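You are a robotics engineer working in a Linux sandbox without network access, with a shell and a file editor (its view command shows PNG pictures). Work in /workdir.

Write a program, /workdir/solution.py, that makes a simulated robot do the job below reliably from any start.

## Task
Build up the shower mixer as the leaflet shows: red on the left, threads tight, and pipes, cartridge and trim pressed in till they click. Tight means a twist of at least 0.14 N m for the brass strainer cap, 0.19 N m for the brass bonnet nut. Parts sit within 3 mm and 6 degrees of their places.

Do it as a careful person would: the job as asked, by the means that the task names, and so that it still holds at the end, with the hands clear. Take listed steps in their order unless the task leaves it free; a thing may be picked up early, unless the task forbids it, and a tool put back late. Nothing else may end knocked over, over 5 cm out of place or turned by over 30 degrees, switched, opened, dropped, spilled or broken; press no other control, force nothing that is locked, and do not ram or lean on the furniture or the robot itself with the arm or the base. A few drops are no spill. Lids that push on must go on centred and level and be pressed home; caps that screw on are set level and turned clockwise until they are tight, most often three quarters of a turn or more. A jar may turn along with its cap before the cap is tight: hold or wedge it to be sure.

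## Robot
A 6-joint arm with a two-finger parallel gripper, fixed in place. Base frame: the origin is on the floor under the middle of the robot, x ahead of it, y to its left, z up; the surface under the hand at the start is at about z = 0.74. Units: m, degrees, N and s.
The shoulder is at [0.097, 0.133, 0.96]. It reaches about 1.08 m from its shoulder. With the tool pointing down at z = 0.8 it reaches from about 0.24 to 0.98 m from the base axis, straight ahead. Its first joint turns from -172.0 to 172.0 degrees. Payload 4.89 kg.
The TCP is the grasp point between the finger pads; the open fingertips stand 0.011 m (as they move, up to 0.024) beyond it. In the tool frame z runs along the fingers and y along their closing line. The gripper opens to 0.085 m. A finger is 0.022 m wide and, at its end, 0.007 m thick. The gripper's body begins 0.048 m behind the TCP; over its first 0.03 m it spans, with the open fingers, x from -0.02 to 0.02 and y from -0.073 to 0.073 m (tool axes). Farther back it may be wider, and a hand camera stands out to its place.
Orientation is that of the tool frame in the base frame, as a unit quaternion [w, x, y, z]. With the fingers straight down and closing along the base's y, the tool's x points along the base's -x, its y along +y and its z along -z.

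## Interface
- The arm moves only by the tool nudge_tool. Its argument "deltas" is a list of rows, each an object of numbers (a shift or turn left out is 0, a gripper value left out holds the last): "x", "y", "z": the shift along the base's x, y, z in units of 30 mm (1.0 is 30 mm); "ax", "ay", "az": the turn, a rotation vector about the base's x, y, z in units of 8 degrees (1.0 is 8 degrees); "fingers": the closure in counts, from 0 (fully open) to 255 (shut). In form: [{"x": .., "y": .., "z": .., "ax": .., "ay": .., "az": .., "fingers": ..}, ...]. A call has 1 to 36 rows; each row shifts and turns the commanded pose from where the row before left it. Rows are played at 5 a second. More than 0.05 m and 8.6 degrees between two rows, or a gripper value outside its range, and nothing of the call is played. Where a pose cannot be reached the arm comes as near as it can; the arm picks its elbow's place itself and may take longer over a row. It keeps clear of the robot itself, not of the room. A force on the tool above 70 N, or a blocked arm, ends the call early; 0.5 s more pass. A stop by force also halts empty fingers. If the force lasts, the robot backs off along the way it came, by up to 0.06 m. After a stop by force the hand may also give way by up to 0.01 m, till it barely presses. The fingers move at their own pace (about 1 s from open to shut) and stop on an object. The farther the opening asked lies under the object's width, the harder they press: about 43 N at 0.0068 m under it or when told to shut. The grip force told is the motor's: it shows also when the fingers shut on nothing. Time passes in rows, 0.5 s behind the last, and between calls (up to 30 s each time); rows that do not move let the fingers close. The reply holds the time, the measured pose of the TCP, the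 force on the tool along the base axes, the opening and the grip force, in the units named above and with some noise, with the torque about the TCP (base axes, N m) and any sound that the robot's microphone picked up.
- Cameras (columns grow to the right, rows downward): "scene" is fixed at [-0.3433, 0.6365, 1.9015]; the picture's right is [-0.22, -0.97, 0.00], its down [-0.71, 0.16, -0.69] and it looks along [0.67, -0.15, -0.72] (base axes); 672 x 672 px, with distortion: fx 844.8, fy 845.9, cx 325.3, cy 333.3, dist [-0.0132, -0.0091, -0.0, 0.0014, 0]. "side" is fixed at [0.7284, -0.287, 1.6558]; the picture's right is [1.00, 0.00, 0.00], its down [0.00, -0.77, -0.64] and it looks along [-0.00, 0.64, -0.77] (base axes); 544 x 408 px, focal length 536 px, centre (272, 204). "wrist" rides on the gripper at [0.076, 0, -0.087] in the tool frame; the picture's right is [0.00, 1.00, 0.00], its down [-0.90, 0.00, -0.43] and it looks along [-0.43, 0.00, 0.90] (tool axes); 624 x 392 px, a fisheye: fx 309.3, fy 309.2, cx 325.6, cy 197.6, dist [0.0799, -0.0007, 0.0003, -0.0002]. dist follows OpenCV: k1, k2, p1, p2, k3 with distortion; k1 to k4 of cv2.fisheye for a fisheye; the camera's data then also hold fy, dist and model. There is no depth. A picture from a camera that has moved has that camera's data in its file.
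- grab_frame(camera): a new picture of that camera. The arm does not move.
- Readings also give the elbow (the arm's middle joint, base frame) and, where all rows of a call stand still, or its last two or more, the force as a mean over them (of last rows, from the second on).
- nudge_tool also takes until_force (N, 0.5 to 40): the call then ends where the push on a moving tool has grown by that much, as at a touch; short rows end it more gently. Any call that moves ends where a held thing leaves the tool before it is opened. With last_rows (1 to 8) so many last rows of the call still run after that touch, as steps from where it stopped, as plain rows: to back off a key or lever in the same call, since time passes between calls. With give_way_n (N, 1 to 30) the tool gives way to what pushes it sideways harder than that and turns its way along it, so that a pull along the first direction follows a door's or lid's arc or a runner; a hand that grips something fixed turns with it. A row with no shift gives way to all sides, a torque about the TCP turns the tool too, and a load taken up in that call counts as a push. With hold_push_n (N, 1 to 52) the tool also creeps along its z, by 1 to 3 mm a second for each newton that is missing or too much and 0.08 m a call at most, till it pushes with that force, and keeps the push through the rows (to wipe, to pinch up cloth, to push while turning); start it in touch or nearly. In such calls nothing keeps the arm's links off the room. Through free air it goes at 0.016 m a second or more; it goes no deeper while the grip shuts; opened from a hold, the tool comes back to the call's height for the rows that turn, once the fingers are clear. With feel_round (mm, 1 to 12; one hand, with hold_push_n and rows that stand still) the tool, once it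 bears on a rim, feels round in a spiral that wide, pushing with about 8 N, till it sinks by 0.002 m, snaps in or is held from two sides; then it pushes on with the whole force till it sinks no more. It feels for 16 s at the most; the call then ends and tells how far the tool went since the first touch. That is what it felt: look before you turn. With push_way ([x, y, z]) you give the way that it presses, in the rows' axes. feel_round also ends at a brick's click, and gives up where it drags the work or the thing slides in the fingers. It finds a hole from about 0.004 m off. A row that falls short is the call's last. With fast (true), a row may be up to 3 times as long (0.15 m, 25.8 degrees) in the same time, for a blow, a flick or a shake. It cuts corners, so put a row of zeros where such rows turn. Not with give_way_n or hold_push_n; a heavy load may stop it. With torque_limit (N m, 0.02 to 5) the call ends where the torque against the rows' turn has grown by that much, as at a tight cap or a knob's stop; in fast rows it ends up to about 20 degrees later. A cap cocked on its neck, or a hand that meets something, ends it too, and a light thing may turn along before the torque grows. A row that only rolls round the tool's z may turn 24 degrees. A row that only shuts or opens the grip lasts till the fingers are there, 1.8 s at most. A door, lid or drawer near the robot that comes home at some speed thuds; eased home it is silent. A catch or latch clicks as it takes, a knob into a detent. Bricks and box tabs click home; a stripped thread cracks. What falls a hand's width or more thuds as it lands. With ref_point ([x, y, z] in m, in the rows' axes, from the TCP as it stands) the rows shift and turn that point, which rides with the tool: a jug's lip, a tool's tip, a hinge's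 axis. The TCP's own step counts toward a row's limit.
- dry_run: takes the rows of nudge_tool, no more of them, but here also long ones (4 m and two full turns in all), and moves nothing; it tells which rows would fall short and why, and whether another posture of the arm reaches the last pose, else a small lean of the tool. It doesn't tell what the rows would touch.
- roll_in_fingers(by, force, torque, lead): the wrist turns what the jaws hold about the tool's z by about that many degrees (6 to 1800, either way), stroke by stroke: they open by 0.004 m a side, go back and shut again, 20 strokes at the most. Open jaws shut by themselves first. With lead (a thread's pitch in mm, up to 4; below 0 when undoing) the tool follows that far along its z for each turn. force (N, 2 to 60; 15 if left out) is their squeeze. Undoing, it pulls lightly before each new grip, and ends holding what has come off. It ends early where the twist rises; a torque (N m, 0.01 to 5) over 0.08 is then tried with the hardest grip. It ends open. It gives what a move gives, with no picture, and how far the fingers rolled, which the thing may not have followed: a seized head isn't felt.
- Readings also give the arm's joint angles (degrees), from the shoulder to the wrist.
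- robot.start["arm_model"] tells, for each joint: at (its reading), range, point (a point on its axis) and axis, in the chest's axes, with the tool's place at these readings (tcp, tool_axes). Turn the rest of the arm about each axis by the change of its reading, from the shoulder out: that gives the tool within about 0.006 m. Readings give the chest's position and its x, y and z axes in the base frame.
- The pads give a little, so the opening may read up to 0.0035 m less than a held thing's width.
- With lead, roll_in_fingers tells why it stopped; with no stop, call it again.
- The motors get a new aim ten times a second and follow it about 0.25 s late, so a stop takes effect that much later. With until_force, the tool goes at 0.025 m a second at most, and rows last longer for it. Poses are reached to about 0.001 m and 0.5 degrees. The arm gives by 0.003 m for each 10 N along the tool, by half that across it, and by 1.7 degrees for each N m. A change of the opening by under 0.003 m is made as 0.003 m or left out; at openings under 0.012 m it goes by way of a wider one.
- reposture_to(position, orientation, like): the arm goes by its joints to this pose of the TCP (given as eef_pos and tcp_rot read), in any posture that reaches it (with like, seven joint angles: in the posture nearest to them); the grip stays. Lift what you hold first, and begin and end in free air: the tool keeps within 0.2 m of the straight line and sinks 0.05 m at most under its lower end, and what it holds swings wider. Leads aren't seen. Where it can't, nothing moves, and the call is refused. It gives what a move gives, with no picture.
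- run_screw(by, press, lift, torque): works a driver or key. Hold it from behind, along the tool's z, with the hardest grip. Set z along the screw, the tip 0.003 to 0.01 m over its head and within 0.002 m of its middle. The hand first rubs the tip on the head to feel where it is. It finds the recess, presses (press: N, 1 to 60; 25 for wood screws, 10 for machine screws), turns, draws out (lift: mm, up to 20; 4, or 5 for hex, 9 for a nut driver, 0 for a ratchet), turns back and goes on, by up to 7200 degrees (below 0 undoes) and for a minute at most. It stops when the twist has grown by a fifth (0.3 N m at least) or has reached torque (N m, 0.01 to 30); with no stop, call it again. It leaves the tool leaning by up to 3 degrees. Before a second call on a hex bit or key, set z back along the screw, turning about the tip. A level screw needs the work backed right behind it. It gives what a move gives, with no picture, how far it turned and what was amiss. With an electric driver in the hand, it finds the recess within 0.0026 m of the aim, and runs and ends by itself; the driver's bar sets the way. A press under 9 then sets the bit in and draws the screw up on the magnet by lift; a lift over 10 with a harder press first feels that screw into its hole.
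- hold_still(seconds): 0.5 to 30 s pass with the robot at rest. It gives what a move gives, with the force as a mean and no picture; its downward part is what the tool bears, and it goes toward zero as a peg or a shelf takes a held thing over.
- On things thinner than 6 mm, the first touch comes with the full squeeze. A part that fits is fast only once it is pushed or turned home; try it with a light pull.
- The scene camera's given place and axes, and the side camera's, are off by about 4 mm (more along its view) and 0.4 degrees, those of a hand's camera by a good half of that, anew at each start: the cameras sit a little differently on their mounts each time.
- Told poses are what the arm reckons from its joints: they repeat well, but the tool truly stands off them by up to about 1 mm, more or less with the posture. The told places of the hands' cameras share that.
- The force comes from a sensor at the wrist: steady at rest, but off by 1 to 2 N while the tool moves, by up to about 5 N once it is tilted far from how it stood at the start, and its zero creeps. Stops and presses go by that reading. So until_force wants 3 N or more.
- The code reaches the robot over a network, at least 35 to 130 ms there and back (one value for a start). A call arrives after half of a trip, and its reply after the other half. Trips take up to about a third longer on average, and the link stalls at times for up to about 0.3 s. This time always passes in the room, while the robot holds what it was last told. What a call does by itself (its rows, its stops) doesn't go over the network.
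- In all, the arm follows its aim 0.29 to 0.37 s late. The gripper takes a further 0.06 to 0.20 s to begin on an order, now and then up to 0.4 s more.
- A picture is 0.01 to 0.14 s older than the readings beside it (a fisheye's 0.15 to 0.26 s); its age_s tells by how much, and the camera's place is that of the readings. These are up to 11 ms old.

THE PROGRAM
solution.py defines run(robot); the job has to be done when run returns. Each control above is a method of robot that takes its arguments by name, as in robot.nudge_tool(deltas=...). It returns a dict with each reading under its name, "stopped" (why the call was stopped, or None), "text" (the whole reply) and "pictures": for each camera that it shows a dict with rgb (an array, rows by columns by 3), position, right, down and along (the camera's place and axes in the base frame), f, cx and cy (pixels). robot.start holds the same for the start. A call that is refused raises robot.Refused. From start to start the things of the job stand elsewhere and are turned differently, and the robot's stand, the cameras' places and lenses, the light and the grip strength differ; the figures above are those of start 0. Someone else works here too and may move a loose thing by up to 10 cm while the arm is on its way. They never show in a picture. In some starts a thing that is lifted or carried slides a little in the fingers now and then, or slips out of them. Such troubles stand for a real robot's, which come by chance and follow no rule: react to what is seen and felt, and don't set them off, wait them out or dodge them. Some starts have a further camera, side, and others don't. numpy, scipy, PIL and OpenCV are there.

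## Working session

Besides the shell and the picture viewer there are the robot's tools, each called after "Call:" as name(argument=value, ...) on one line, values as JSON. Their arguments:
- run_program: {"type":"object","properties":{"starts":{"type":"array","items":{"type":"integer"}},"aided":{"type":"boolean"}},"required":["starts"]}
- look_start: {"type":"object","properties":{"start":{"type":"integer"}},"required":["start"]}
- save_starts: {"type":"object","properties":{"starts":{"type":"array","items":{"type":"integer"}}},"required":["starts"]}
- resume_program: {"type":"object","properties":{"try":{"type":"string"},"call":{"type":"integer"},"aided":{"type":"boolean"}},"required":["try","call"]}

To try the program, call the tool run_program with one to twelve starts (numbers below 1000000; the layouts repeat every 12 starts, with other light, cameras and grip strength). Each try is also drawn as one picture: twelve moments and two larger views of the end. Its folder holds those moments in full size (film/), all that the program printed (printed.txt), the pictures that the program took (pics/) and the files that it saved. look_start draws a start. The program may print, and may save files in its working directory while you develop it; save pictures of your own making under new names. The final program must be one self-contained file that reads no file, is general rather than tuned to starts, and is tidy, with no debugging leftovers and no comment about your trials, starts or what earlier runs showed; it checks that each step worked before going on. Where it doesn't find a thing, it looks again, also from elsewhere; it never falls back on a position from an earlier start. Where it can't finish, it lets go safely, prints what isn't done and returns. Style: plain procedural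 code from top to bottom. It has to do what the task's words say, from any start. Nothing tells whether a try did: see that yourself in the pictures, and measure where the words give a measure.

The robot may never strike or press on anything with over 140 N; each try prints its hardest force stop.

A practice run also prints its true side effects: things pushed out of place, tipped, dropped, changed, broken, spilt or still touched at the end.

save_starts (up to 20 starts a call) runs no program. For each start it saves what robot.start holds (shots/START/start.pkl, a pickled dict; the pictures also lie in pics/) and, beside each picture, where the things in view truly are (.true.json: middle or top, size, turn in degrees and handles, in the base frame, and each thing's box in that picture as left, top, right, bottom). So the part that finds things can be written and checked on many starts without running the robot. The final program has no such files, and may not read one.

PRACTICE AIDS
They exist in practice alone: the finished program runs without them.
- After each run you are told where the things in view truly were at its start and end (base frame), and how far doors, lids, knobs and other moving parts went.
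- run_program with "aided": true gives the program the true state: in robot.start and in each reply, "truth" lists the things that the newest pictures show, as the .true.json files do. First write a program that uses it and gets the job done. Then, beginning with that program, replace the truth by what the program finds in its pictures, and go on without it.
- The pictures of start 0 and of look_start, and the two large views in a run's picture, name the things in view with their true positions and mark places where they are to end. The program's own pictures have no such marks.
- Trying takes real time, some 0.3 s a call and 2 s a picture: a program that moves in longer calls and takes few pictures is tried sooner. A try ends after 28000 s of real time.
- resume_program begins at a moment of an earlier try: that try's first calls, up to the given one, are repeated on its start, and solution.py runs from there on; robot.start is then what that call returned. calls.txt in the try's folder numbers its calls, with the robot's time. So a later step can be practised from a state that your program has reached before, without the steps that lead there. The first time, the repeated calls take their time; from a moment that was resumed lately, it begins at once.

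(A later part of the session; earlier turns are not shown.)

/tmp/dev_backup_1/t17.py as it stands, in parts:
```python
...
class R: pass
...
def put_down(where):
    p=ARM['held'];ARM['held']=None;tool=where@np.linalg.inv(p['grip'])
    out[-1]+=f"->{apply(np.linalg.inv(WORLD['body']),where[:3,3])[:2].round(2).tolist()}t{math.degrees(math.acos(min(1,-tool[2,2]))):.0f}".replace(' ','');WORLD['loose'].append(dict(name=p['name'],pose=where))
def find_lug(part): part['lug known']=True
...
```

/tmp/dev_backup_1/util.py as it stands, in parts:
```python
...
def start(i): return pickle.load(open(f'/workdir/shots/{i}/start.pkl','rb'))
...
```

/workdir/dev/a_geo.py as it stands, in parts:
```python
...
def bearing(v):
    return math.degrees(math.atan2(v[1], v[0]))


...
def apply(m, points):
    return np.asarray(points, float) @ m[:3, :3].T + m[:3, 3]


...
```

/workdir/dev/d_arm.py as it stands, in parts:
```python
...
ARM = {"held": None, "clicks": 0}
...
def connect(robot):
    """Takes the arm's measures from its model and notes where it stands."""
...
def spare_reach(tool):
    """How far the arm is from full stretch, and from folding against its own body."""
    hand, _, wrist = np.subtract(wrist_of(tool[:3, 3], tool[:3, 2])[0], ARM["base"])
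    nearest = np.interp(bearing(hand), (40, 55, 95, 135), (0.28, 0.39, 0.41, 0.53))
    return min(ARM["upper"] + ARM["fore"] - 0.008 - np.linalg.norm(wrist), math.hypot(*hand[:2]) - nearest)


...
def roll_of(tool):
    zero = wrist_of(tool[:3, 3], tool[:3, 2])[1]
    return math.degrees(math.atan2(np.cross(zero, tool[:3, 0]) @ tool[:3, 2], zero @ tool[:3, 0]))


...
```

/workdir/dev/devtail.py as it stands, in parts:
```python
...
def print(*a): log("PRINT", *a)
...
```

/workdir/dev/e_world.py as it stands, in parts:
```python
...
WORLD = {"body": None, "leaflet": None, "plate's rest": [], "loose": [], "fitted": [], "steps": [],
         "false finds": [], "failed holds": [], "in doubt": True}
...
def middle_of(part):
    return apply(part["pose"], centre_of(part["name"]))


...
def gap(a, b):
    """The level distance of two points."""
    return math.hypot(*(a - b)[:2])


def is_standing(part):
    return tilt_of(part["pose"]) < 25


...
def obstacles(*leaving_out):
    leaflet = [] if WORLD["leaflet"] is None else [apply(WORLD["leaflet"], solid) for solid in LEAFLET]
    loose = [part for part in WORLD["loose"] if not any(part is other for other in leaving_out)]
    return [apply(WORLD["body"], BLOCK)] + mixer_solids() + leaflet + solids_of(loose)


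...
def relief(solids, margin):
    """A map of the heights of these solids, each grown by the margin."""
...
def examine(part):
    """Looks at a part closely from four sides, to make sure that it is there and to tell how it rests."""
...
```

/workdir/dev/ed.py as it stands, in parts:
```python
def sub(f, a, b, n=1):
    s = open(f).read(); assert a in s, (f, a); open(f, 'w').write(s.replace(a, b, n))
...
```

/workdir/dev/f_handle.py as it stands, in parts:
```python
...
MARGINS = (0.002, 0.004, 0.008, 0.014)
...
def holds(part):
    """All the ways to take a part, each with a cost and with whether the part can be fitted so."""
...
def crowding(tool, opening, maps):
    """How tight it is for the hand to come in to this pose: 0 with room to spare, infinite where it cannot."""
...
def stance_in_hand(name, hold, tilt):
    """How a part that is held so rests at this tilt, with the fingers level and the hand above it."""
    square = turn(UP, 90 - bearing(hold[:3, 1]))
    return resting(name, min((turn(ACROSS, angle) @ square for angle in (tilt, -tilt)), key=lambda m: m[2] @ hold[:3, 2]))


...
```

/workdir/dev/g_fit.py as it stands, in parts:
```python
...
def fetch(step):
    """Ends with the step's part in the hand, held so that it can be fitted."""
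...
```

```bash
cd /workdir/dev; cat f_handle.py g_fit.py
```

```text
# Taking parts and putting them down. A hold is the tool's pose in the part's frame; a grip is its inverse.

# The width of each part where it is taken, and how high on a standing part the fingertips come.
WIDTHS = {"strainer": 15, "cap": 35, "red pipe": 15, "blue pipe": 15, "cartridge": 17, "nut": 44, "ring": 30,
          "sleeve": 50, "plate": 56, "lever": 42, "button": 26}
FINGERTIPS = {"strainer": 31, "cap": 12, "cartridge": 60, "nut": 4, "ring": 2, "sleeve": 42, "plate": 10, "lever": 12,
              "button": 8}
# Where along its axis a part is taken when it lies, the best place first, and when it stands on its head.
ALONG = {"strainer": (36, 28), "cap": (18,), "red pipe": (40, 30, 50, 20), "blue pipe": (40, 30, 50, 20),
         "cartridge": (69,), "nut": (15, 9), "ring": (14, 6), "sleeve": (50, 30), "lever": (4,), "button": (14,)}
ALONG_ON_HEAD = {"strainer": 8, "cap": 8, "nut": 4, "lever": 3, "button": 3}
TORQUES = {"cap": 0.21, "nut": 0.28}
PLAY = 0.011
STAND_OFF = pose((0, 0, -0.06))
MARGINS = (0.002, 0.004, 0.008, 0.014)


def pinch(name, point, floor, side, pitch=0):
    """The tool's pose with the pads' ends round a point, but not under the floor, and with the camera on this side."""
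    axes, end = frame(heading(side), -UP) @ turn(ACROSS, pitch), tip(WIDTHS[name] * MM)
    place = point - (end - 0.006) * axes[:, 2]
    return pose(at_height(place, max(place[2], floor - end * axes[2, 2] + 0.011 * abs(axes[2, 0]))), axes)


def holds(part):
    """All the ways to take a part, each with a cost and with whether the part can be fitted so."""
    name, where, found = part["name"], part["pose"], []
    for pitch in (0, 14, -14, 27, -27, 40, -40, 50, -50):
        if is_standing(part):
            for side in range(-180, 180, 15):
                off = abs(wrap(side, 180))
                if name == "lever" and off > 45:
                    continue
                in_sight = {"lever": off <= 30, "plate": off <= 45, "cartridge": abs(side) <= 60}.get(name, True)
                cost = {"lever": off / 15 + 4 * (abs(side) > 90), "plate": off / 15, "cartridge": abs(side) / 10}.get(name, 0)
                hold = pinch(name, np.zeros(3), FINGERTIPS[name] * MM, side, pitch)
                found.append((cost + abs(pitch) / 8, hold, in_sight and not pitch))
                if not pitch:
                    found += [(cost + 2.5, hold @ pose((aside, 0, 0)), in_sight and name not in TORQUES) for aside in (-0.005, 0.005)]
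            continue
        if tilt_of(where) < 155:
            places, sides = ALONG[name], (bearing(where[:3, 2]), bearing(-where[:3, 2]))
        else:
            places = [ALONG_ON_HEAD.get(name, 8)]
            sides = bearing(where[:3, 1]) + np.arange(0, 360, {"lever": 180, "cap": 30}.get(name, 15))
        for (k, along), side in itertools.product(enumerate(places), sides):
            tool = pinch(name, apply(where, along * MM * UP), bottom_of(part) + 0.002, side, pitch)
            found.append((2 * k + abs(pitch) / 8, np.linalg.inv(where) @ tool, "pipe" in name and not pitch))
    return found


def crowding(tool, opening, maps):
    """How tight it is for the hand to come in to this pose: 0 with room to spare, infinite where it cannot."""
    back = tool @ STAND_OFF
    spare = min(spare_reach(tool), spare_reach(back))
    if spare < 0 or max(abs(roll_of(tool)), abs(roll_of(back))) > ROLL_LIMIT or tool[2, 2] > -0.55:
        return math.inf
    hand = apply(tool, hand_points(round(opening, 3)))
    if sunk(hand, maps[0]) > 0 or sunk(np.vstack([arm_points(tool), arm_points(back)]), maps[-1]) > 0:
        return math.inf
    swept = np.vstack([hand - k * 0.02 * tool[:3, 2] for k in range(4)])
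    touched = sum(sunk(swept, heights) > 0 for heights in maps)
    return (0, 2, 5, 12, math.inf)[touched] + 3 * (spare < 0.02)


def open_holds(part, solids=None):
    """The holds that the hand can get to, the best first."""
    maps = [relief(solids or obstacles(part), margin) for margin in MARGINS]
    found = []
    for cost, hold, ready in holds(part):
        tool = part["pose"] @ hold
        cost += crowding(tool, WIDTHS[part["name"]] * MM + PLAY, maps) + abs(roll_of(tool)) / 100
        cost += 6 * sum(max(np.divide(apart(tool, failed), (0.015, 25))) < 1 for failed in WORLD["failed holds"])
        if cost < math.inf:
            found.append((cost, hold, ready))
    return sorted(found, key=lambda entry: entry[0])


def close_on(part):
    """Shuts the fingers on a part, which brings it to the middle between them."""
    width = WIDTHS[part["name"]] * MM
    set_fingers(0)
    if not width - 0.005 < ARM["reply"]["opening"] < width + 0.003:
        raise Setback(f"the fingers did not get hold of the {part['name']}")
    grip = np.linalg.inv(ARM["tool"]) @ part["pose"]
    grip[1, 3] = 0
    ARM["held"] = dict(part, grip=grip, width=width)


def release():
    opening, ARM["held"] = ARM["held"]["width"] + PLAY, None
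    set_fingers(opening)
    ARM["aim"] = ARM["tool"]


def draw_back(distance=0.06):
    move(within_reach(ARM["aim"] @ pose((0, 0, -distance))), 0.015)


def pick_up(part, hold):
    name = part["name"]
    WORLD["in doubt"], part["sure"] = True, False
    travel(part["pose"] @ hold @ STAND_OFF, WIDTHS[name] * MM + PLAY)
    if refine(part, [without(take_picture(), mixer_solids())], (6, 4, 3, 2, 1.5)) < 0.25:
        raise Setback(f"the {name} is no longer where it was")
    goal = part["pose"] @ hold
    WORLD["failed holds"].append(goal)
    settle(goal @ STAND_OFF, 0.001, 2)
    if not move(goal, 0.005, until_force=7) and apart(ARM["tool"], goal)[0] > 0.003:
        raise Setback(f"the fingers met something on their way to the {name}")
    settle(goal, 0.0006, 3)
    close_on(part)
    WORLD["failed holds"].pop()
    drop_from_list(part)
    lift_clear()


def lift_clear():
    """Lifts the part a little, and draws it out from under whatever overhangs it."""
    points, heights = apply(ARM["aim"], load_points(ARM["reply"]["opening"])), relief(obstacles(), 0.004)
    shifts = [reach * heading(side) for reach in np.arange(0, 0.05, 0.004) for side in range(0, 360, 20)]
    shift = next((s for s in shifts if sunk(points + s + 0.008 * UP, heights) < 0), shifts[0])
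    lifted = shifted(ARM["aim"], 0.008 * UP)
    if not follow(line(ARM["aim"], lifted, 0.004) + line(lifted, within_reach(shifted(lifted, shift)), 0.004), until_force=15):
        raise Setback(f"the {ARM['held']['name']} is caught")


def free_spots(part):
    """Places within easy reach that leave room round the part, also when the mixer is finished; the nearest first."""
    radius = np.linalg.norm(np.vstack(BULK[part["name"]]) - centre_of(part["name"]), axis=1).max()
    for room in (0.06, 0.03):
        heights = relief(obstacles(part) + solids_of(WORLD["steps"]), radius + room)
        grid = itertools.product(np.arange(-0.44, 0.45, 0.02), np.arange(-0.28, 0.15, 0.02), [0])
        spots = [spot for spot in apply(WORLD["body"], list(grid))
                 if sunk(spot, heights) < 0 and 0.46 < gap(spot, ARM["base"]) < 0.82
                 and all(gap(spot, rest) > radius + room + 0.11 for rest in WORLD["plate's rest"])]
        if spots:
            break
    return sorted(spots, key=lambda spot: gap(spot, part["pose"][:3, 3]))[:60:10]


def stance_in_hand(name, hold, tilt):
    """How a part that is held so rests at this tilt, with the fingers level and the hand above it."""
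    square = turn(UP, 90 - bearing(hold[:3, 1]))
    return resting(name, min((turn(ACROSS, angle) @ square for angle in (tilt, -tilt)), key=lambda m: m[2] @ hold[:3, 2]))


def landing(part, hold, stance, spots, maps):
    """The best pose in which to put a part down in this stance, or None."""
    name, found, now = part["name"], [], part["pose"] @ hold
    for spot in spots if (stance @ hold)[2, 2] < -0.55 else []:
        for yaw in range(0, 360, 20):
            where = upright(spot, yaw) @ stance
            tool, outward = where @ hold, heading(bearing(spot - ARM["base"]))
            cost = abs(roll_of(tool) - roll_of(now)) / 40 - 3 * tool[:3, 2] @ outward
            cost += where[:3, 2] @ (-30 * way_of(name) if "pipe" in name else 6 * outward)
            found.append((cost + crowding(tool, WIDTHS[name] * MM + PLAY, maps), where))
        cost, where = min(found, key=lambda entry: entry[0])
        if cost < math.inf:
            return where
    return None


def plan_landing(part, choices):
    """One of these holds and a pose to put the part down in: as near upright as can be, and a pipe lying.

    A lever from its side is let go at a slant, from which it tips onto its foot.
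    """
    name, spots, maps = part["name"], free_spots(part), [relief(obstacles(part), margin) for margin in MARGINS]
    for tilt in (90,) if "pipe" in name else (0, 30, 90, 180) if name == "lever" else (0, 90, 180):
        for hold in choices:
            where = landing(part, hold, stance_in_hand(name, hold, tilt), spots, maps)
            if where is not None:
                return hold, where
    raise Setback(f"there is no place to put the {name} down")


def put_down(where, sure):
    part = ARM["held"]
    goal = where @ np.linalg.inv(part["grip"])
    travel(shifted(goal, 0.012 * UP))
    settle(shifted(goal, 0.012 * UP), 0.001, 2)
    tare = force()
    advance(-0.018 * UP, 0.002, until_force=4)
    ease(-UP, tare)
    shift = at_height(ARM["tool"][:3, 3] - goal[:3, 3], 0)
    release()
    WORLD["loose"].append({"name": part["name"], "pose": shifted(where, shift), "sure": sure})
    draw_back(0.07)


def put_aside(part):
    """Moves a part to where it is easy to take. Where the hand cannot get at it, a neighbour in the way goes first."""
    choices = open_holds(part)
    if not choices:
        near = [other for other in WORLD["loose"] if gap(middle_of(other), middle_of(part)) < 0.16]
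        for other in sorted(near, key=lambda other: gap(middle_of(other), middle_of(part)))[1:]:
            if open_holds(part, obstacles(part, other)) and open_holds(other):
                return put_aside(other)
        WORLD["in doubt"], part["sure"] = True, False
        raise Setback(f"the hand cannot get at the {part['name']}")
    hold, where = plan_landing(part, [hold for _, hold, _ in choices])
    pick_up(part, hold)
    put_down(where, is_standing(part) and part["name"] != "cartridge" or "pipe" in part["name"])
    WORLD["in doubt"] = False


# The assembly, in the leaflet's order. Lengths in millimetres: x and z of the part's foot at its place; how far
# short of its place it is brought, and where it stops sliding freely; the opening and the height at which the
# fingertips feel it afterwards.

ORDER = [
    # name        x      z    yaw   start  free  opening  top   finish
    ("strainer",  -66,   52,  None,  40,    0,    0,      40,   "rest"),
    ("strainer",  66,    52,  None,  40,    0,    0,      40,   "rest"),
    ("cap",       -66,   72,  None,  30,    5,    0,      26,   "screw"),
    ("cap",       66,    72,  None,  30,    5,    0,      26,   "screw"),
    ("red pipe",  -194,  0,   0,     32,    1.5,  0,      0,    "click"),
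    ("blue pipe", 194,   0,   180,   32,    1.5,  0,      0,    "click"),
    ("cartridge", 0,     52,  90,    62,    26,   0,      106,  "click"),
    ("nut",       0,     92,  None,  75,    6.5,  24,     18,   "screw"),
    ("ring",      0,     110, None,  57,    0,    21,     12,   "press"),
    ("sleeve",    0,     75,  None,  92,    0,    43,     60,   "press"),
    ("plate",     0,     108, 0,     60,    1.5,  66,     7,    "click"),
    ("lever",     0,     138, -90,   30,    2,    19,     30,   "click"),
    ("button",    0,     162, None,  16,    1.5,  0,      16,   "click"),
]


def list_steps(body):
    steps = []
    for name, x, z, yaw, start, free, opening, top, finish in ORDER:
        if "pipe" in name:
            seat = body @ upright((x * MM, 0, INLET_HEIGHT), yaw) @ pose(axes=turn(ACROSS, 90))
            way = seat[:3, 2]
            touch = pose(seat[:3, 3] - 0.011 * way + 0.012 * UP, frame(way, -UP))
        else:
            seat, way = body @ upright((x * MM, 0, z * MM), yaw or 0), -UP
            touch = pose(seat[:3, 3] + (top * MM + tip(opening * MM)) * UP, frame(-body[:3, 1], -UP))
        steps.append({"name": name, "pose": seat, "way": way, "keyed": yaw is not None, "start": start * MM,
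                      "free": free * MM, "touch": touch, "opening": opening * MM, "finish": finish,
                      "entered": False, "tight": False, "clicks before": 0})
    return steps


def seat_for(step, grip):
    """The tool's pose with the part at its place. A round part may be turned any way."""
    tool = step["pose"] @ np.linalg.inv(grip)
    if step["keyed"]:
        return tool
    roll = -150 if step["finish"] == "screw" else np.clip(roll_of(ARM["aim"]), -90, 90)
    return step["pose"] @ upright((0, 0, 0), roll_of(tool) - roll) @ np.linalg.inv(grip)


def is_fast(step):
    """Whether the part has been turned tight, or has clicked since it was set on."""
    return step["tight"] or (step["finish"] == "click" and ARM["clicks"] > step["clicks before"])


def short_of(step, goal):
    return (goal[:3, 3] - ARM["tool"][:3, 3]) @ step["way"]


def make_room(step):
    """Moves a loose part that would be in the hand's way, or hard to get at once this step is done."""
    hand = np.vstack([apply(shifted(step["touch"], -back * step["way"]), hand_points(0.026))
                      for back in np.arange(-0.04 * ("pipe" in step["name"]), step["start"] + 0.02, 0.01)])
    for part in WORLD["loose"]:
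        if part["name"] != step["name"] and np.linalg.norm((middle_of(part) - step["pose"][:3, 3])[:2]) < 0.2:
            now, then = (min([cost for cost, _, _ in open_holds(part, obstacles(part) + solids_of(more))] + [99])
                         for more in ([], [step]))
            if then > now + 3 or sunk(hand, relief(solids_of([part]), 0.006)) > 0:
                put_aside(part)
                return True
    return False


def fetch(step):
    """Ends with the step's part in the hand, held so that it can be fitted."""
    for _ in range(8):
        if WORLD["in doubt"]:
            survey()
        for part in [part for part in WORLD["loose"] if not part["sure"]]:
            examine(part)
        if make_room(step):
            continue
        parts = [part for part in WORLD["loose"] if part["name"] == step["name"]]
        if not parts:
            WORLD["in doubt"] = True
            raise Setback(f"the {step['name']} is nowhere to be seen")
        parts.sort(key=lambda part: np.linalg.norm(middle_of(part) - step["pose"][:3, 3]))
        for part in parts:
            for _, hold, ready in open_holds(part):
                if ready and (not step["keyed"] or abs(roll_of(step["pose"] @ hold)) < ROLL_LIMIT - 15):
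                    return pick_up(part, hold)
        put_aside(parts[0])
    raise Setback(f"no good hold of the {step['name']} was found")


def check_grip():
    """Looks at the part in the fingers, and takes account of it where it has slid or turned."""
    part, pic = ARM["held"], take_picture()
    name, expected = part["name"], pic["tool"] @ part["grip"]
    keyed = name in ("cartridge", "plate", "lever")
    found = fit_outline([pic], marks_of(part), expected, (3, 3, 3, 4, 4, 6 * keyed), (10, 6, 4, 3, 2, 1.5))
    seen, quality = found["pose"], found["quality"]
    lead, yaw = (0, 0, 0.09 * ("pipe" in name)), bearing((np.linalg.inv(expected) @ seen)[:3, 0])
    if quality > 0.4 and np.linalg.norm(apply(seen, lead) - apply(expected, lead)) > 0.005:
        expected = seen
    elif quality > 0.3 and keyed and abs(yaw) > (1 if name == "plate" else 3):
        expected = expected @ upright((0, 0, 0), yaw)
    part["grip"] = np.linalg.inv(pic["tool"]) @ expected


def bring(step):
    """Carries the part to just short of its place. Tells the tool's pose with the part in its place."""
    back = -step["way"] * step["start"]
    travel(shifted(seat_for(step, ARM["held"]["grip"]), back))
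    check_grip()
    goal = seat_for(step, ARM["held"]["grip"])
    settle(shifted(goal, back), way=step["way"])
    step.update({"entered": True, "tight": False, "clicks before": ARM["clicks"]})
    WORLD["in doubt"] = False
    return goal


def slide_in(step, goal, tare):
    """Moves the part in as far as it goes freely, and feels for the hole where it lands on a rim."""
    way = step["way"]
    for _ in range(4):
        advance(way * max(short_of(step, goal) - step["free"] + 0.001, 0), 0.002, until_force=7)
        if short_of(step, goal) < step["free"] + 0.0025:
            return
        ease(way, tare)
        follow([ARM["aim"]] * 3, hold_push_n=10, feel_round=4, push_way=way.tolist())
        ease(way, tare)
    raise Setback(f"the {step['name']} does not go in")


def press(step, goal, tare, limit):
    """Pushes in small steps till it clicks. A level push bends the wrist, which each step makes up for."""
    way = step["way"]
    stride = np.r_[0.0018 * way - 0.00012 * (1 + way[2]) * UP, 0.17 * np.cross(-UP, way)]
    for _ in range(45):
        if is_fast(step) or (tare - ARM["reply"]["ft_force"]) @ way > limit or short_of(step, goal) < -0.003:
            break
        if not follow([changed(ARM["aim"], stride)]):
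            break


def find_notch(step, goal):
    """Where the cartridge's lug stands on the rim, twists it a little either way until it drops into the notch."""
    short, angle = short_of(step, goal), 0
    if is_fast(step) or not 0.003 < short < 0.009:
        return
    for target in (2, 4, 6, -2, -4, -6, -8, -10, -12, 8, 10, 12, 14, 0):
        spin(target - angle, 2, torque_limit=0.6)
        angle = target
        if short_of(step, goal) < short - 0.0012:
            return


def take_hold(step, short, roll):
    """Takes a part that is already on the mixer, this far short of its place. Tells the tool's pose at that place."""
    name, back = step["name"], -step["way"] * short
    part = {"name": name, "pose": shifted(step["pose"], back)}
    ready = [hold for _, hold, ready in holds(part) if ready]
    tool = min((part["pose"] @ hold for hold in ready), key=lambda m: abs(roll_of(m) - roll))
    travel(tool @ STAND_OFF, WIDTHS[name] * MM + PLAY)
    if not move(tool, 0.005, until_force=7):
        raise Setback(f"the fingers met something beside the {name}")
    settle(tool, 0.0006, 3)
    close_on(part)
    return shifted(tool, -back)


def screw(step, rest):
    """Turns the part clockwise, stroke by stroke, until it is tight."""
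    name = step["name"]
    place = pinch(name, step["pose"][:3, 3], step["pose"][2, 3] + (FINGERTIPS[name] + 3) * MM, 0)[:3, 3]
    for _ in range(9):
        if not spin(min(120 - roll_of(ARM["aim"]), 284), 8, hold_push_n=5, torque_limit=0.12):
            while ARM["reply"]["moment"][2] - rest < TORQUES[name] and roll_of(ARM["aim"]) < ROLL_LIMIT:
                spin(2)
            step["tight"] = ARM["reply"]["moment"][2] - rest >= TORQUES[name]
        release()
        if step["tight"]:
            return
        spin(-ROLL_LIMIT - roll_of(ARM["aim"]))
        settle(rolled(place, -UP, -ROLL_LIMIT), 0.0007, 2)
        close_on(step)
    release()


def insert(step, goal):
    tare, rest = force(), ARM["reply"]["moment"][2]
    slide_in(step, goal, tare)
    if step["finish"] == "screw":
        screw(step, rest)
    else:
        if step["finish"] == "click":
            press(step, goal, tare, 44 if "pipe" in step["name"] else 24)
        if step["name"] == "cartridge":
            find_notch(step, goal)
            press(step, goal, tare, 28)
        ease(step["way"], tare)
        release()
    step["clear by"] = 0.012
    draw_back(0.07 if step["name"] in ("cartridge", "nut") else 0.05)


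def feel_for(step):
    """Touches the part with the fingertips and presses it home. Tells how far it is short of its place, if it is there."""
    way, touch, start = step["way"], step["touch"], step.pop("clear by", step["start"] + 0.01)
    travel(shifted(touch, -way * start), step["opening"])
    settle(shifted(touch, -way * start), 0.0007, 3, way)
    tare = force()
    if advance(way * (start + 0.005), 0.002, until_force=5):
        short = None
    else:
        if step["finish"] in ("click", "press") and not is_fast(step) and short_of(step, touch) < step["free"] + 0.003:
            press(step, touch, tare, 56 if step["finish"] == "click" else 40)
            ease(way, tare)
        short = short_of(step, touch)
    move(shifted(touch, -way * (start + 0.01)), 0.01)
    return short


def free_hand(step):
    """Backs out of wherever a setback has left the hand, and puts down what it still holds."""
    ARM["aim"], part = ARM["tool"], ARM["held"]
    if not part:
        set_fingers(min(ARM["reply"]["opening"] + 0.006, FULL_OPEN))
        return draw_back(0.07)
    if step["entered"]:
        advance(-step["way"] * (step["start"] - short_of(step, step["pose"] @ np.linalg.inv(part["grip"]))), 0.004)
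        step["entered"] = False
    part["pose"] = ARM["tool"] @ part["grip"]
    put_down(plan_landing(part, [np.linalg.inv(part["grip"])])[1], False)


def fit(step):
    """Does one step of the leaflet. Tells whether the part is at its place and fast."""
    upset = False
    for _ in range(14):
        try:
            if upset:
                free_hand(step)
            upset = False
            short = feel_for(step) if step["entered"] else None
            if short is None:
                WORLD["in doubt"] |= step["entered"]
                step["entered"] = False
                fetch(step)
                insert(step, bring(step))
            elif short < 0.0025 and (is_fast(step) or step["finish"] in ("rest", "press")):
                return True
            else:
                insert(step, take_hold(step, short, -150 if step["finish"] == "screw" else 0))
        except Setback as setback:
            print(f"Fitting the {step['name']}: {setback}.")
            upset = True
    return False


def run(robot):
    connect(robot)
    find_body()
    WORLD["steps"] = list_steps(WORLD["body"])
    for step in WORLD["steps"]:
        if not fit(step):
            print("Not done:", ", ".join(left["name"] for left in WORLD["steps"][len(WORLD["fitted"]):]))
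            break
        WORLD["fitted"].append(step)
    advance(0.08 * UP)
```

```bash
cd /workdir/dev; cat build.sh devtail.py xdrop.py t16.py t17.py lg.sh lr.sh ed.py lib.py t7.py t19.py; ls ../runs
```

```text
#!/bin/bash
cd /workdir/dev
cat a_geo.py b_parts.py c_vis.py d_arm.py e_world.py f_handle.py g_fit.py "$@" > ../solution.py
python -c "import sys; sys.path.insert(0,'/workdir'); import solution" && wc -l ../solution.py; rm -f log.txt


# ---------------------------------------------------------------- development only
import pickle as _pk, time as _tm, traceback as _tb, base64 as _b64
np.set_printoptions(precision=4, suppress=True, linewidth=220)
DEV = dict(n=0, truth=None, pics=0, t0=_tm.time())
_print = print
_logf = open("log.txt", "w")
_STD = ("time", "eef_pos", "tcp_rot", "ft_force", "moment", "opening", "grasp_force", "joint angles", "elbow", "chest position", "chest axes", "joints allow a turn about the tool's z of", "mean force")
def log(*a):
    _print(f"[{DEV['n']}]", *a, file=_logf, flush=True)
def mm(v): return np.round(1000 * np.asarray(v, float), 1).tolist()
class _Proxy:
    def __init__(self, robot):
        self._r = robot; self.start = robot.start; DEV["truth"] = robot.start.get("truth")
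    def __getattr__(self, name):
        f = getattr(self._r, name)
        def call(**kw):
            if name == "nudge_tool" and DEV.get("tamper"): kw = DEV["tamper"](kw)
            r = f(**kw); DEV["n"] += 1
            if r.get("truth"):
                DEV["truth"] = r["truth"]
                if name == "grab_frame":
                    for o in r["truth"]: DEV.setdefault("all", {})[(o["name"], tuple(np.round(o["centre"], 2)))] = dict(o, n=DEV["n"])
            if "eef_pos" in r:
                o = {k: (len(v) if k == "deltas" else v) for k, v in kw.items()}
                ex = [l for l in r["text"].split("\n") if l.split(":")[0] not in _STD + ("stops so far",)]
                p = np.array(r["eef_pos"]); B = DEV.get("body")
                if B is not None: p = apply(np.linalg.inv(B), p)
                F = np.array(r.get("mean force", r["ft_force"]))
                if B is not None: F = B[:3, :3].T @ F
                DEV["peak"] = max(DEV.get("peak", 0), round(float(np.linalg.norm(F)))); DEV["twist"] = max(DEV.get("twist", 0), r["moment"][2])
                log("   .", name[:6], " ".join(f"{k}={v}" for k, v in o.items()).replace("deltas=", "n"), "t", r["time"], mm(p), "F", F.round(1).tolist(), "Mz", r["moment"][2], "op", mm(r["opening"]), r["grasp_force"], "q7", r["joint angles"][6], *ex)
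            return r
        return call
_take_picture = take_picture
def take_picture():
    pic = _take_picture()
    keep = {k: v for k, v in pic.items() if k not in ("tints", "smooth", "clear", "rgb")}
    keep.update(truth=DEV["truth"], mount=ARM["mount"], opening=ARM["reply"]["opening"], held=ARM["held"], body=WORLD["body"], png=cv2.imencode(".png", pic["rgb"])[1].tobytes())
    _pk.dump(keep, open(f"w{DEV['n']:04d}.pkl", "wb")); log("   pic", DEV["n"])
    return pic
_H = {"strainer": 40, "cap": 26, "nut": 18, "ring": 12, "sleeve": 60, "plate": 20, "lever": 30, "button": 16, "red pipe": 90, "blue pipe": 90, "cartridge": 106}
def _mid(name, T): return apply(T, np.array([{"lever": 32, "cartridge": 2 * (T[2, 2] > .9)}.get(name, 0), 0, _H[name] / 2]) * MM)
def _true(name, T):
    c = _mid(name, T)
    os_ = [o for o in DEV["truth"] or [] if o["name"].endswith(name.split()[-1]) and (" " not in name or o["name"].startswith(name.split()[0]))]
    if not os_: return "-"
    o = min(os_, key=lambda o: np.linalg.norm(o["centre"] - c))
    yaw = f" dyaw {wrap(o['yaw'] + {'lever': -90, 'cartridge': 90}.get(name, 0) - bearing(T[:3, 0])):.1f}" if name in ("lever", "cartridge", "plate") and T[2, 2] > .9 else ""
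    return f"true-own {mm((o['centre'] - c) @ ARM['tool'][:3, :3])} tilt {o['tilt']}{yaw}"
def _b(p): return np.round(mm(apply(np.linalg.inv(WORLD["body"]), p))).astype(int).tolist()
def _lost(names): return [(o["name"], _b(np.array(o["centre"])), o["tilt"]) for (nm, _), o in DEV.get("all", {}).items() if any(nm.endswith(n.split()[-1]) for n in names) and DEV["n"] - o["n"] < 26]
def _wrap(fname, before=None, after=None):
    f = globals()[fname]
    def g(*a, **k):
        pre = before(*a, **k) if before else None
        r = f(*a, **k)
        if after: after(pre, r, *a, **k)
        return r
    globals()[fname] = g
_fo = fit_outline
def fit_outline(*a, **k):
    r = _fo(*a, **k); DEV["fit"] = r; return r
def _tilt(m): return round(math.degrees(math.acos(min(1, abs(m[2, 2])))))
def _measured(pre, r, guess):
    DEV["body"] = WORLD["body"]; log("body", WORLD["body"][:3, 3], bearing(WORLD["body"][:3, 0]), round(DEV["fit"]["quality"], 2), mm((ARM["mount"] - NOMINAL_MOUNT)[:3, 3]))
_wrap("measure_body", None, _measured)
_wrap("identify", None, lambda pre, r, *a: log("SURVEY missing", r, "found", [(p["name"], _b(middle_of(p)), round(tilt_of(p["pose"]))) for p in WORLD["loose"] if not p["sure"]], _lost(r)))
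_wrap("refine", lambda part, *a: part["pose"], lambda pre, q, part, pics, *a: (len(pics) == 1 or part.get('lug known')) and log("refine", part["name"], f"q {q:.2f} moved {apart(pre, part['pose'])[0] * 1000:.1f}mm {apart(pre, part['pose'])[1]:.1f}deg", _true(part["name"], part["pose"])))
_wrap("pick_up", lambda part, hold: log("PICK", part["name"], _b(middle_of(part)), "tilt", _tilt(part["pose"] @ hold), "roll", round(roll_of(part["pose"] @ hold))))
_wrap("put_down", lambda where, sure: log("PUT", _b(where[:3, 3]), "tilt", round(tilt_of(where))))
_wrap("best_rest", None, lambda pre, r, name, pics, spot: log("EXAM", name, _b(apply(r["pose"], centre_of(name))), f"tilt {tilt_of(r['pose']):.0f} q {r['quality']:.2f}", _true(name, r["pose"])))
def _checked(pre, r):
    p = ARM["held"]; seen = np.linalg.inv(ARM["tool"]) @ DEV["fit"]["pose"]
    log("grip", p["name"], f"q {DEV['fit']['quality']:.2f} seen", mm((seen - pre)[:3, 3]), rotvec(seen[:3, :3] @ pre[:3, :3].T).round(1).tolist(), "taken", mm((p["grip"] - pre)[:3, 3]), _true(p["name"], ARM["tool"] @ p["grip"]))
_wrap("check_grip", lambda: ARM["held"]["grip"], _checked)
_wrap("slide_in", None, lambda pre, r, step, goal, tare: log("slid", mm(short_of(step, goal))))
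_wrap("press", lambda *a: DEV["n"], lambda pre, r, step, goal, tare, limit: log("pressed", step["name"], "fast", is_fast(step), "short", mm(short_of(step, goal)), "peak", DEV.pop("peak", 0)))
_wrap("find_notch", lambda *a: (DEV["n"], roll_of(ARM["tool"])), lambda pre, r, step, goal: DEV["n"] > pre[0] and log("notch", DEV["n"] - pre[0], round(roll_of(ARM["tool"]) - pre[1], 1), mm(short_of(step, goal))))
_wrap("screw", None, lambda pre, r, step, rest: log("screwed", is_fast(step), "peak", DEV.pop("twist", 0)))
_wrap("feel_for", None, lambda pre, r, step: log("FELT", step["name"], r if r is None else mm(r), "fast", is_fast(step), "t", round(ARM["reply"]["time"])))
def print(*a): log("PRINT", *a)
_run = run
def run(robot):
    try: _run(_Proxy(robot))
    except Exception as e: log(_tb.format_exc()); _print("DEV CRASH", repr(e)[:150])
    log("done, real s", round(_tm.time() - DEV["t0"]), "sim", ARM["reply"]["time"])

# forced drops for practice: each part is let go once on its way to the mixer
_rng = np.random.default_rng()
_dropped = set()
def _tamper(kw):
    part, rows = ARM["held"], kw["deltas"]
    if not (part and DEV.get("carrying")) or len(WORLD["fitted"]) in _dropped or len(rows) < 5 or part["name"] in SPARE: return kw
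    p = ARM["tool"][:3, 3] + 0.03 * np.cumsum([[r["x"], r["y"], r["z"]] for r in rows], 0)
    q = apply(np.linalg.inv(WORLD["body"]), p)
    over = (abs(q[:, 0]) < 0.15) & (abs(q[:, 1]) < 0.11)
    ks = [k for k in range(1, len(rows) - 1) if over[min(k + 1, len(rows) - 1)] == OVER]
    if not ks: return kw
    k = int(_rng.choice(ks)); _dropped.add(len(WORLD["fitted"]))
    rows = [dict(r) for r in rows[:k + 3]]
    rows[k]["fingers"] = float(255 * (1 - (part["width"] + 0.008) / FULL_OPEN))
    rows = rows[:31] + [dict(x=0.0)] * 2 + [dict(fingers=255.0)] * 2
    log("FORCED DROP", part["name"], "at", np.round(q[k] * 1000).astype(int).tolist())
    return dict(kw, deltas=rows)
DEV["tamper"] = _tamper
_bring = bring
def bring(step):
    DEV["carrying"] = True
    try: return _bring(step)
    finally: DEV["carrying"] = False
OVER = False
SPARE = ()
from lib import *
import sys,time
class R: pass
for n in map(int,sys.argv[1:]):
    r=R();r.start=start(n%12);connect(r);t0=time.time()
    d=f'013_start{n}';P=[wq(d,k) for k in wqs(d)[4:16]];tr=all_truth(P);B=body_of(d)
    WORLD.update(body=B,leaflet=None,loose=[],fitted=[],steps=list_steps(B));WORLD["pipe axes"] = {step["name"]: step["way"] for step in WORLD["steps"] if "pipe" in step["name"]}
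    miss=identify(P,[s['name'] for s in WORLD['steps']]);t1=time.time()
    WORLD["plate's rest"]=[p['pose'][:3,3] for p in WORLD['loose'] if p['name']=='plate']
    pickle.dump(WORLD,open(f'/tmp/world{n}.pkl','wb'))
    err=[]
    for p in WORLD['loose']:
        h=(0,0,HEIGHT[p['name']]/2000);U=min(true_poses(p['name'],tr),key=lambda U:np.linalg.norm(apply(U,h)-apply(p['pose'],h)))
        e=np.linalg.norm((apply(U,h)-apply(p['pose'],h))[:2])*1000
        if e>1.5: err.append((p['name'],round(float(e),1)))
        if p['name']=='plate': err.append(('tilt',round(math.degrees(math.acos(p['pose'][2,2])),1),[o['tilt'] for o in tr if o['name'].endswith('plate')][0],'dz',round(float(apply(p['pose'],h)[2]-apply(U,h)[2])*1000,1)))
    print(n,'missing',miss,err,round(t1-t0))
import sys,time
exec(open('/workdir/dev/lib.py').read())
class R: pass
def desc(part,hold):
    tool=part['pose']@hold
    c=[c for c,h,r in open_holds(part) if np.allclose(h,hold)][0]
    return f"{part['name']}(t{math.degrees(math.acos(min(1,-tool[2,2]))):.0f},c{c:.0f})"
def pick_up(part,hold):
    out.append(desc(part,hold));ARM['held']=dict(part,grip=np.linalg.inv(hold));WORLD["loose"] = [o for o in WORLD["loose"] if o is not part]
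def put_down(where):
    p=ARM['held'];ARM['held']=None;tool=where@np.linalg.inv(p['grip'])
    out[-1]+=f"->{apply(np.linalg.inv(WORLD['body']),where[:3,3])[:2].round(2).tolist()}t{math.degrees(math.acos(min(1,-tool[2,2]))):.0f}".replace(' ','');WORLD['loose'].append(dict(name=p['name'],pose=where))
def find_lug(part): part['lug known']=True
for n in map(int,sys.argv[1:]):
    ARM['held']=None;r=R();r.start=start(n%12);connect(r);t0=time.time();WORLD.update(pickle.load(open(f'/tmp/world{n}.pkl','rb')));WORLD['in doubt']=False;out=[]
    for step in WORLD['steps']:
        try: fetch(step)
        except Setback as e: out.append(f'FAIL {e}');break
        if 't0,c0' in out[-1] or 't0,c1)' in out[-1] or 't0,c2)' in out[-1]: out.pop()
        WORLD['fitted'].append(step)
    print(n,round(time.time()-t0),*out,flush=True)
#!/bin/bash
# lg.sh RUN_START [width] : summary lines only
grep -v -E "^\[[0-9]+\]    " /workdir/runs/$1/log.txt | cut -c1-${2:-200}
#!/bin/bash
# lr.sh RUN_START from to [width]: all lines of a range of calls
awk -v a=$2 -v b=$3 '{n=substr($1,2)+0} n>=a && n<=b' /workdir/runs/$1/log.txt | sed -e 's/: the force on the tool changed by as much as was asked//; s/; the commanded pose now lies on the row.s line, as far along as the tool got//; s/   \. nudge_//; s/, /,/g' | cut -c1-${4:-260}
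def sub(f, a, b, n=1):
    s = open(f).read(); assert a in s, (f, a); open(f, 'w').write(s.replace(a, b, n))
def between(f, a, b, new):
    s = open(f).read(); i = s.index(a); j = s.index(b, i) if b else len(s); open(f, 'w').write(s[:i] + new + s[j:])
from util import *
for _f in ('b_parts.py','c_vis.py','d_arm.py','e_world.py','f_handle.py','g_fit.py'): exec(open('/workdir/dev/'+_f).read())
def old(run,n,mount=NOMINAL_MOUNT):
    p=pickle.load(open(glob.glob(f'/workdir/runs/{run:03d}_*/{n}.pkl')[0],'rb'))
    if 'tool' not in p: p['tool']=pose(p['p'],camera_axes(p).T@LENS_AXES.T)
    if 'clear' not in p:
        p['clear']=np.zeros(p['rgb'].shape[:2],np.float32);p['clear'][2:-2,2:-2]=1
        p['clear'][243:,:222]=0;p['clear'][243:,425:]=0
    return mounted(add_tints(p),mount)
def draw(p,solids,T,r=None,size=500,col=(0,255,0)):
    px=np.vstack([project(p,outline(p,apply(T,s))[0]) for t,s in solids])
    c=(px.min(0)+px.max(0))/2;r=r or (px.max(0)-px.min(0)).max()/2+10;s=size/2/r
    im=crop(p,c,r,s)
    for u in (px-c+r)*s: cv2.circle(im,tuple(int(round(v)) for v in u),1,col,-1)
    return im

def rundir(run): return glob.glob(f'/workdir/runs/{run:03d}_*')[0]
def wp(run,n):
    p=pickle.load(open(f'{rundir(run)}/w{n:04d}.pkl','rb'))
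    p['rgb']=cv2.imdecode(np.frombuffer(p.pop('png'),np.uint8),1)
    p=prepared(p);return without(p,[apply(p['tool'],s) for s in finger_solids(p['opening'])])
def wps(run): return sorted(int(f[-8:-4]) for f in glob.glob(rundir(run)+'/w*.pkl'))
def wq(d,n):
    p=pickle.load(open(f'/workdir/runs/{d}/w{n:04d}.pkl','rb'))
    p['rgb']=cv2.imdecode(np.frombuffer(p.pop('png'),np.uint8),1)
    p=prepared(p);return without(p,[apply(p['tool'],s) for s in finger_solids(p['opening'])])
def wqs(d): return sorted(int(f[-8:-4]) for f in glob.glob(f'/workdir/runs/{d}/w*.pkl'))
import re
def body_of(d):
    for l in open(f'/workdir/runs/{d}/log.txt'):
        if ' body ' in l:
            v=[float(x) for x in re.findall(r'-?\d+\.?\d*',l.split('body')[1])]
            return upright(v[:3],v[3])
HEIGHT = {"strainer": 40, "cap": 26, "nut": 18, "ring": 12, "sleeve": 60, "plate": 20, "lever": 30, "button": 16, "red pipe": 90, "blue pipe": 90, "cartridge": 106}
def true_poses(name,tr):
    out = []
    for o in tr:
        if o["name"].endswith(name.split()[-1]) and (" " not in name or o["name"].startswith(name.split()[0])):
            R = turn(UP, o["yaw"])
            if name == "lever": R = turn(UP, o["yaw"] - 90)
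            if name == "cartridge": R = turn(UP, o["yaw"] + 90)
            if o["tilt"] > 60: R = frame(heading(o["yaw"]), heading(o["yaw"] + 90))
            c = np.array([{"lever": 32, "cartridge": 2}.get(name, 0), 0, HEIGHT[name] / 2]) * MM
            T = pose(np.array(o["centre"]) - R @ c, R)
            if o["tilt"] < 3 and T[2, 3] < 0.742: T[2, 3] = TABLE
            out.append(T)
    return out
def all_truth(P):
    seen={}
    for p in P:
        for o in p['truth'] or []: seen[(o['name'],tuple(np.round(o['centre'],2)))]=o
    return list(seen.values())
from lib import *
import sys
d=sys.argv[1]
ims=[wq(d,int(n))['rgb'] if n.isdigit() else cv2.resize(np.array(Image.open(glob.glob(f'/workdir/runs/{d}/film/{n[1:]}_*')[0]).convert('RGB')),(624,392),interpolation=cv2.INTER_AREA) for n in sys.argv[2:]]
save(tile(ims,2 if len(ims)<5 else 3),'a')
# t19.py RUN_startN name n... : raw crops round a part (truth)
from lib import *
import sys
d=sys.argv[1];name=sys.argv[2];ims=[]
for n in sys.argv[3:]:
    p=wq(d,int(n))
    os_=[o for o in p['truth'] if o['name'].endswith(name)]
    o=max(os_,key=lambda o:o['tilt'])
    c=np.array(o['centre']);px=project(p,c);r=max(o['size'])*0.9*310/np.linalg.norm(c-p['position'])+6
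    ims.append(crop(p,px,r,150/r)); print(n,o['tilt'],o['yaw'],o['centre'],round(r))
save(tile(ims,4),'a')
002_start0
003_start0
004_start5
005_start1
006_start1
007_start1
008_start1
009_start1
010_start1
010_start5
011_start1
011_start10
011_start5
012_start1
012_start10
012_start4
012_start5
012_start9
013_start12
013_start13
013_start14
013_start15
013_start16
013_start17
013_start18
013_start19
013_start20
013_start21
013_start22
013_start23
014_start24
014_start28
014_start29
014_start34
015_start29
016_start24
016_start25
016_start31
016_start33
017_start36
017_start37
017_start38
017_start39
017_start42
017_start44
018_start36
019_start43
```

```bash
cd /workdir/dev; python - <<'E'
from ed import *
sub('t16.py',''';WORLD["pipe axes"] = {step["name"]: step["way"] for step in WORLD["steps"] if "pipe" in step["name"]}''','')
sub('t17.py','def put_down(where):','def put_down(where,sure):')
sub('t17.py',"dict(name=p['name'],pose=where)","dict(name=p['name'],pose=where,sure=sure)")
sub('t17.py',"def find_lug(part): part['lug known']=True","def examine(part): part['lug known']=part['name']=='cartridge' and is_standing(part);part['sure']=True")
E
(python t16.py 12 13 14 15 16 17 > /tmp/a.txt 2>&1 &  python t16.py 18 19 20 21 22 23 > /tmp/b.txt 2>&1; wait); cat /tmp/a.txt /tmp/b.txt
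(python t17.py 12 13 14 15 16 17 > /tmp/a.txt 2>&1 &  python t17.py 18 19 20 21 22 23 > /tmp/b.txt 2>&1; wait); cat /tmp/a.txt /tmp/b.txt
```

```text
12 missing [] [('lever', 1.7), ('sleeve', 1.6), ('strainer', 1.6), ('tilt', 5.1, 5, 'dz', -0.1)] 15
13 missing [] [('tilt', 0.4, 1, 'dz', -0.4)] 14
14 missing [] [('tilt', 4.8, 5, 'dz', -0.2)] 14
15 missing [] [('tilt', 6.2, 6, 'dz', 0.2)] 14
16 missing [] [('blue pipe', 1.5), ('tilt', 4.7, 5, 'dz', -0.5)] 14
17 missing [] [('tilt', 4.1, 5, 'dz', -0.6)] 14
18 missing [] [('tilt', 5.9, 6, 'dz', 0.4)] 14
19 missing [] [('nut', 2.0), ('tilt', 0.3, 0, 'dz', -0.9)] 14
20 missing [] [('cap', 1.9), ('button', 1.6), ('cartridge', 1.9), ('sleeve', 1.6), ('blue pipe', 1.6), ('strainer', 1.8), ('cap', 2.1), ('plate', 1.9), ('tilt', 7.0, 7, 'dz', -1.6)] 14
21 missing [] [('tilt', 0.3, 0, 'dz', -0.1)] 14
22 missing [] [('tilt', 6.0, 6, 'dz', 0.7)] 14
23 missing [] [('tilt', 5.8, 6, 'dz', 0.9)] 15
12 23 strainer(t27,c4)->[0.24,-0.12]t27 cap(t0,c6) cartridge(t40,c5)->[-0.26,-0.18]t50 cartridge(t0,c3) ring(t14,c2)->[0.3,0.02]t14 sleeve(t27,c3)->[0.32,0.0]t27 plate(t30,c4)->[-0.36,-0.06]t27 lever(t27,c7)->[0.32,-0.12]t27
13 28 cap(t0,c5) plate(t0,c0)->[-0.44,-0.16]t0 cartridge(t0,c1)->[-0.27,-0.08]t0 cartridge(t0,c0)->[-0.27,-0.08]t0 cartridge(t0,c0)->[-0.27,-0.08]t0 cartridge(t0,c0)->[-0.27,-0.08]t0 cartridge(t0,c0)->[-0.27,-0.08]t0 cartridge(t0,c0)->[-0.27,-0.08]t0 cartridge(t0,c0)->[-0.27,-0.08]t0 cartridge(t0,c0)->[-0.27,-0.08]t0 FAIL no good hold of the cartridge was found
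14 33 strainer(t0,c8) ring(t0,c0)->[0.34,-0.12]t0 cartridge(t0,c0)->[-0.48,-0.07]t0 cartridge(t40,c5)->[-0.44,-0.06]t50 cartridge(t0,c6) plate(t24,c6)->[-0.4,-0.08]t27 button(t0,c3)
15 31 blue pipe(t0,c3) cartridge(t40,c5)->[-0.3,-0.06]t50 cartridge(t0,c4) plate(t36,c6)->[-0.34,-0.04]t40 button(t14,c4)->[0.14,0.14]t14
16 43 cartridge(t40,c6)->[-0.44,-0.14]t50 cartridge(t0,c6) plate(t37,c5)->[-0.4,-0.06]t40
17 27 cartridge(t0,c0)->[-0.23,-0.07]t0 cartridge(t0,c0)->[-0.25,-0.07]t0 cartridge(t40,c8)->[-0.28,-0.1]t50 cartridge(t0,c4) sleeve(t0,c3) plate(t16,c4)->[-0.34,-0.14]t14
18 44 cartridge(t40,c6)->[-0.34,-0.08]t50 plate(t36,c5)->[-0.34,-0.04]t40 lever(t27,c7)->[0.34,-0.02]t27
19 42 plate(t0,c1)->[-0.44,-0.02]t0 cartridge(t40,c6)->[-0.38,-0.22]t50 cartridge(t0,c3) nut(t14,c2)->[0.44,-0.14]t14 ring(t14,c2)->[-0.18,-0.1]t14 lever(t14,c3)->[0.34,-0.08]t14 button(t14,c5)->[0.18,-0.1]t14
20 29 strainer(t0,c8) cap(t14,c2)->[0.28,0.1]t14 cartridge(t40,c6)->[-0.32,-0.14]t50 cartridge(t0,c4) ring(t0,c3) plate(t20,c5)->[-0.42,-0.04]t27
21 39 strainer(t0,c8) strainer(t27,c3)->[0.22,-0.14]t27 cap(t14,c2)->[0.44,-0.12]t14 button(t14,c4)->[0.18,-0.1]t14 cartridge(t40,c6)->[-0.28,-0.1]t50
22 38 cartridge(t0,c0)->[-0.34,-0.11]t0 cartridge(t40,c5)->[-0.34,-0.1]t50 cartridge(t0,c4) button(t14,c2)->[0.02,-0.16]t14 plate(t22,c3)->[-0.38,-0.06]t27
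23 42 cap(t40,c5)->[0.28,0.04]t40 blue pipe(t0,c7) cartridge(t0,c0)->[-0.46,-0.03]t0 cartridge(t40,c5)->[-0.44,-0.06]t50 cartridge(t0,c6) button(t0,c5)->[0.28,0.04]t0 plate(t27,c4)->[-0.34,-0.08]t27 lever(t0,c3)
```

```bash
cd /workdir/dev; cat > t24.py <<'E'
import sys
src=open('/workdir/dev/t17.py').read().split('for n in map')[0];exec(src)
n=13
ARM['held']=None;r=R();r.start=start(n%12);connect(r);WORLD.update(pickle.load(open(f'/tmp/world{n}.pkl','rb')));WORLD['in doubt']=False;out=[]
for step in WORLD['steps']:
    try: fetch(step)
    except Setback as e: break
    WORLD['fitted'].append(step)
part=[p for p in WORLD['loose'] if p['name']=='cartridge'][0]
print(part['pose'].round(3), bearing(part['pose'][:3,3]-ARM['base']), bearing(part['pose'][:3,2]), gap(part['pose'][:3,3],ARM['base']))
for p in WORLD['loose']: print(p['name'],apply(np.linalg.inv(WORLD['body']),middle_of(p)).round(2))
maps = [relief(obstacles(part), margin) for margin in MARGINS]
for c,h,r in holds(part):
    t=part['pose']@h
    print(round(c,1),t[:3,2].round(2),round(roll_of(t)),round(spare_reach(t),3),crowding(t,0.028,maps), (stance_in_hand('cartridge',h,0)@h)[2,2].round(2))
E
python t24.py
```

```text
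[[-0.     0.985 -0.174  0.292]
 [-0.    -0.174 -0.985  0.603]
 [-1.    -0.     0.     0.753]
 [ 0.     0.     0.     1.   ]] 68.9480996543287 -100.00000000000001 0.6461251457660571
lever [0.32 0.2  0.02]
nut [ 0.2  -0.09  0.01]
ring [0.18 0.2  0.01]
button [0.09 0.12 0.01]
sleeve [ 0.41 -0.    0.03]
plate [-0.44 -0.16  0.01]
cartridge [-0.24 -0.12  0.01]
0.0 [ 0. -0. -1.] -26 0.182 0 -0.0
0.0 [ 0. -0. -1.] 154 0.182 0 -0.0
1.8 [-0.04 -0.24 -0.97] -23 0.243 0 0.24
1.8 [ 0.04  0.24 -0.97] 152 0.122 0 -0.24
1.8 [ 0.04  0.24 -0.97] -28 0.122 0 -0.24
1.8 [-0.04 -0.24 -0.97] 157 0.243 0 0.24
3.4 [-0.08 -0.45 -0.89] -19 0.214 0 0.45
3.4 [ 0.08  0.45 -0.89] 151 0.069 0 -0.45
3.4 [ 0.08  0.45 -0.89] -29 0.069 0 -0.45
3.4 [-0.08 -0.45 -0.89] 161 0.214 0 0.45
5.0 [-0.11 -0.63 -0.77] -16 0.155 0 0.64
5.0 [ 0.11  0.63 -0.77] 151 0.023 inf -0.64
5.0 [ 0.11  0.63 -0.77] -29 0.023 inf -0.64
5.0 [-0.11 -0.63 -0.77] 164 0.155 0 0.64
6.2 [-0.13 -0.75 -0.64] -13 0.112 0 0.77
6.2 [ 0.13  0.75 -0.64] 152 -0.007 inf -0.77
6.2 [ 0.13  0.75 -0.64] -28 -0.007 inf -0.77
6.2 [-0.13 -0.75 -0.64] 167 0.112 inf 0.77
```

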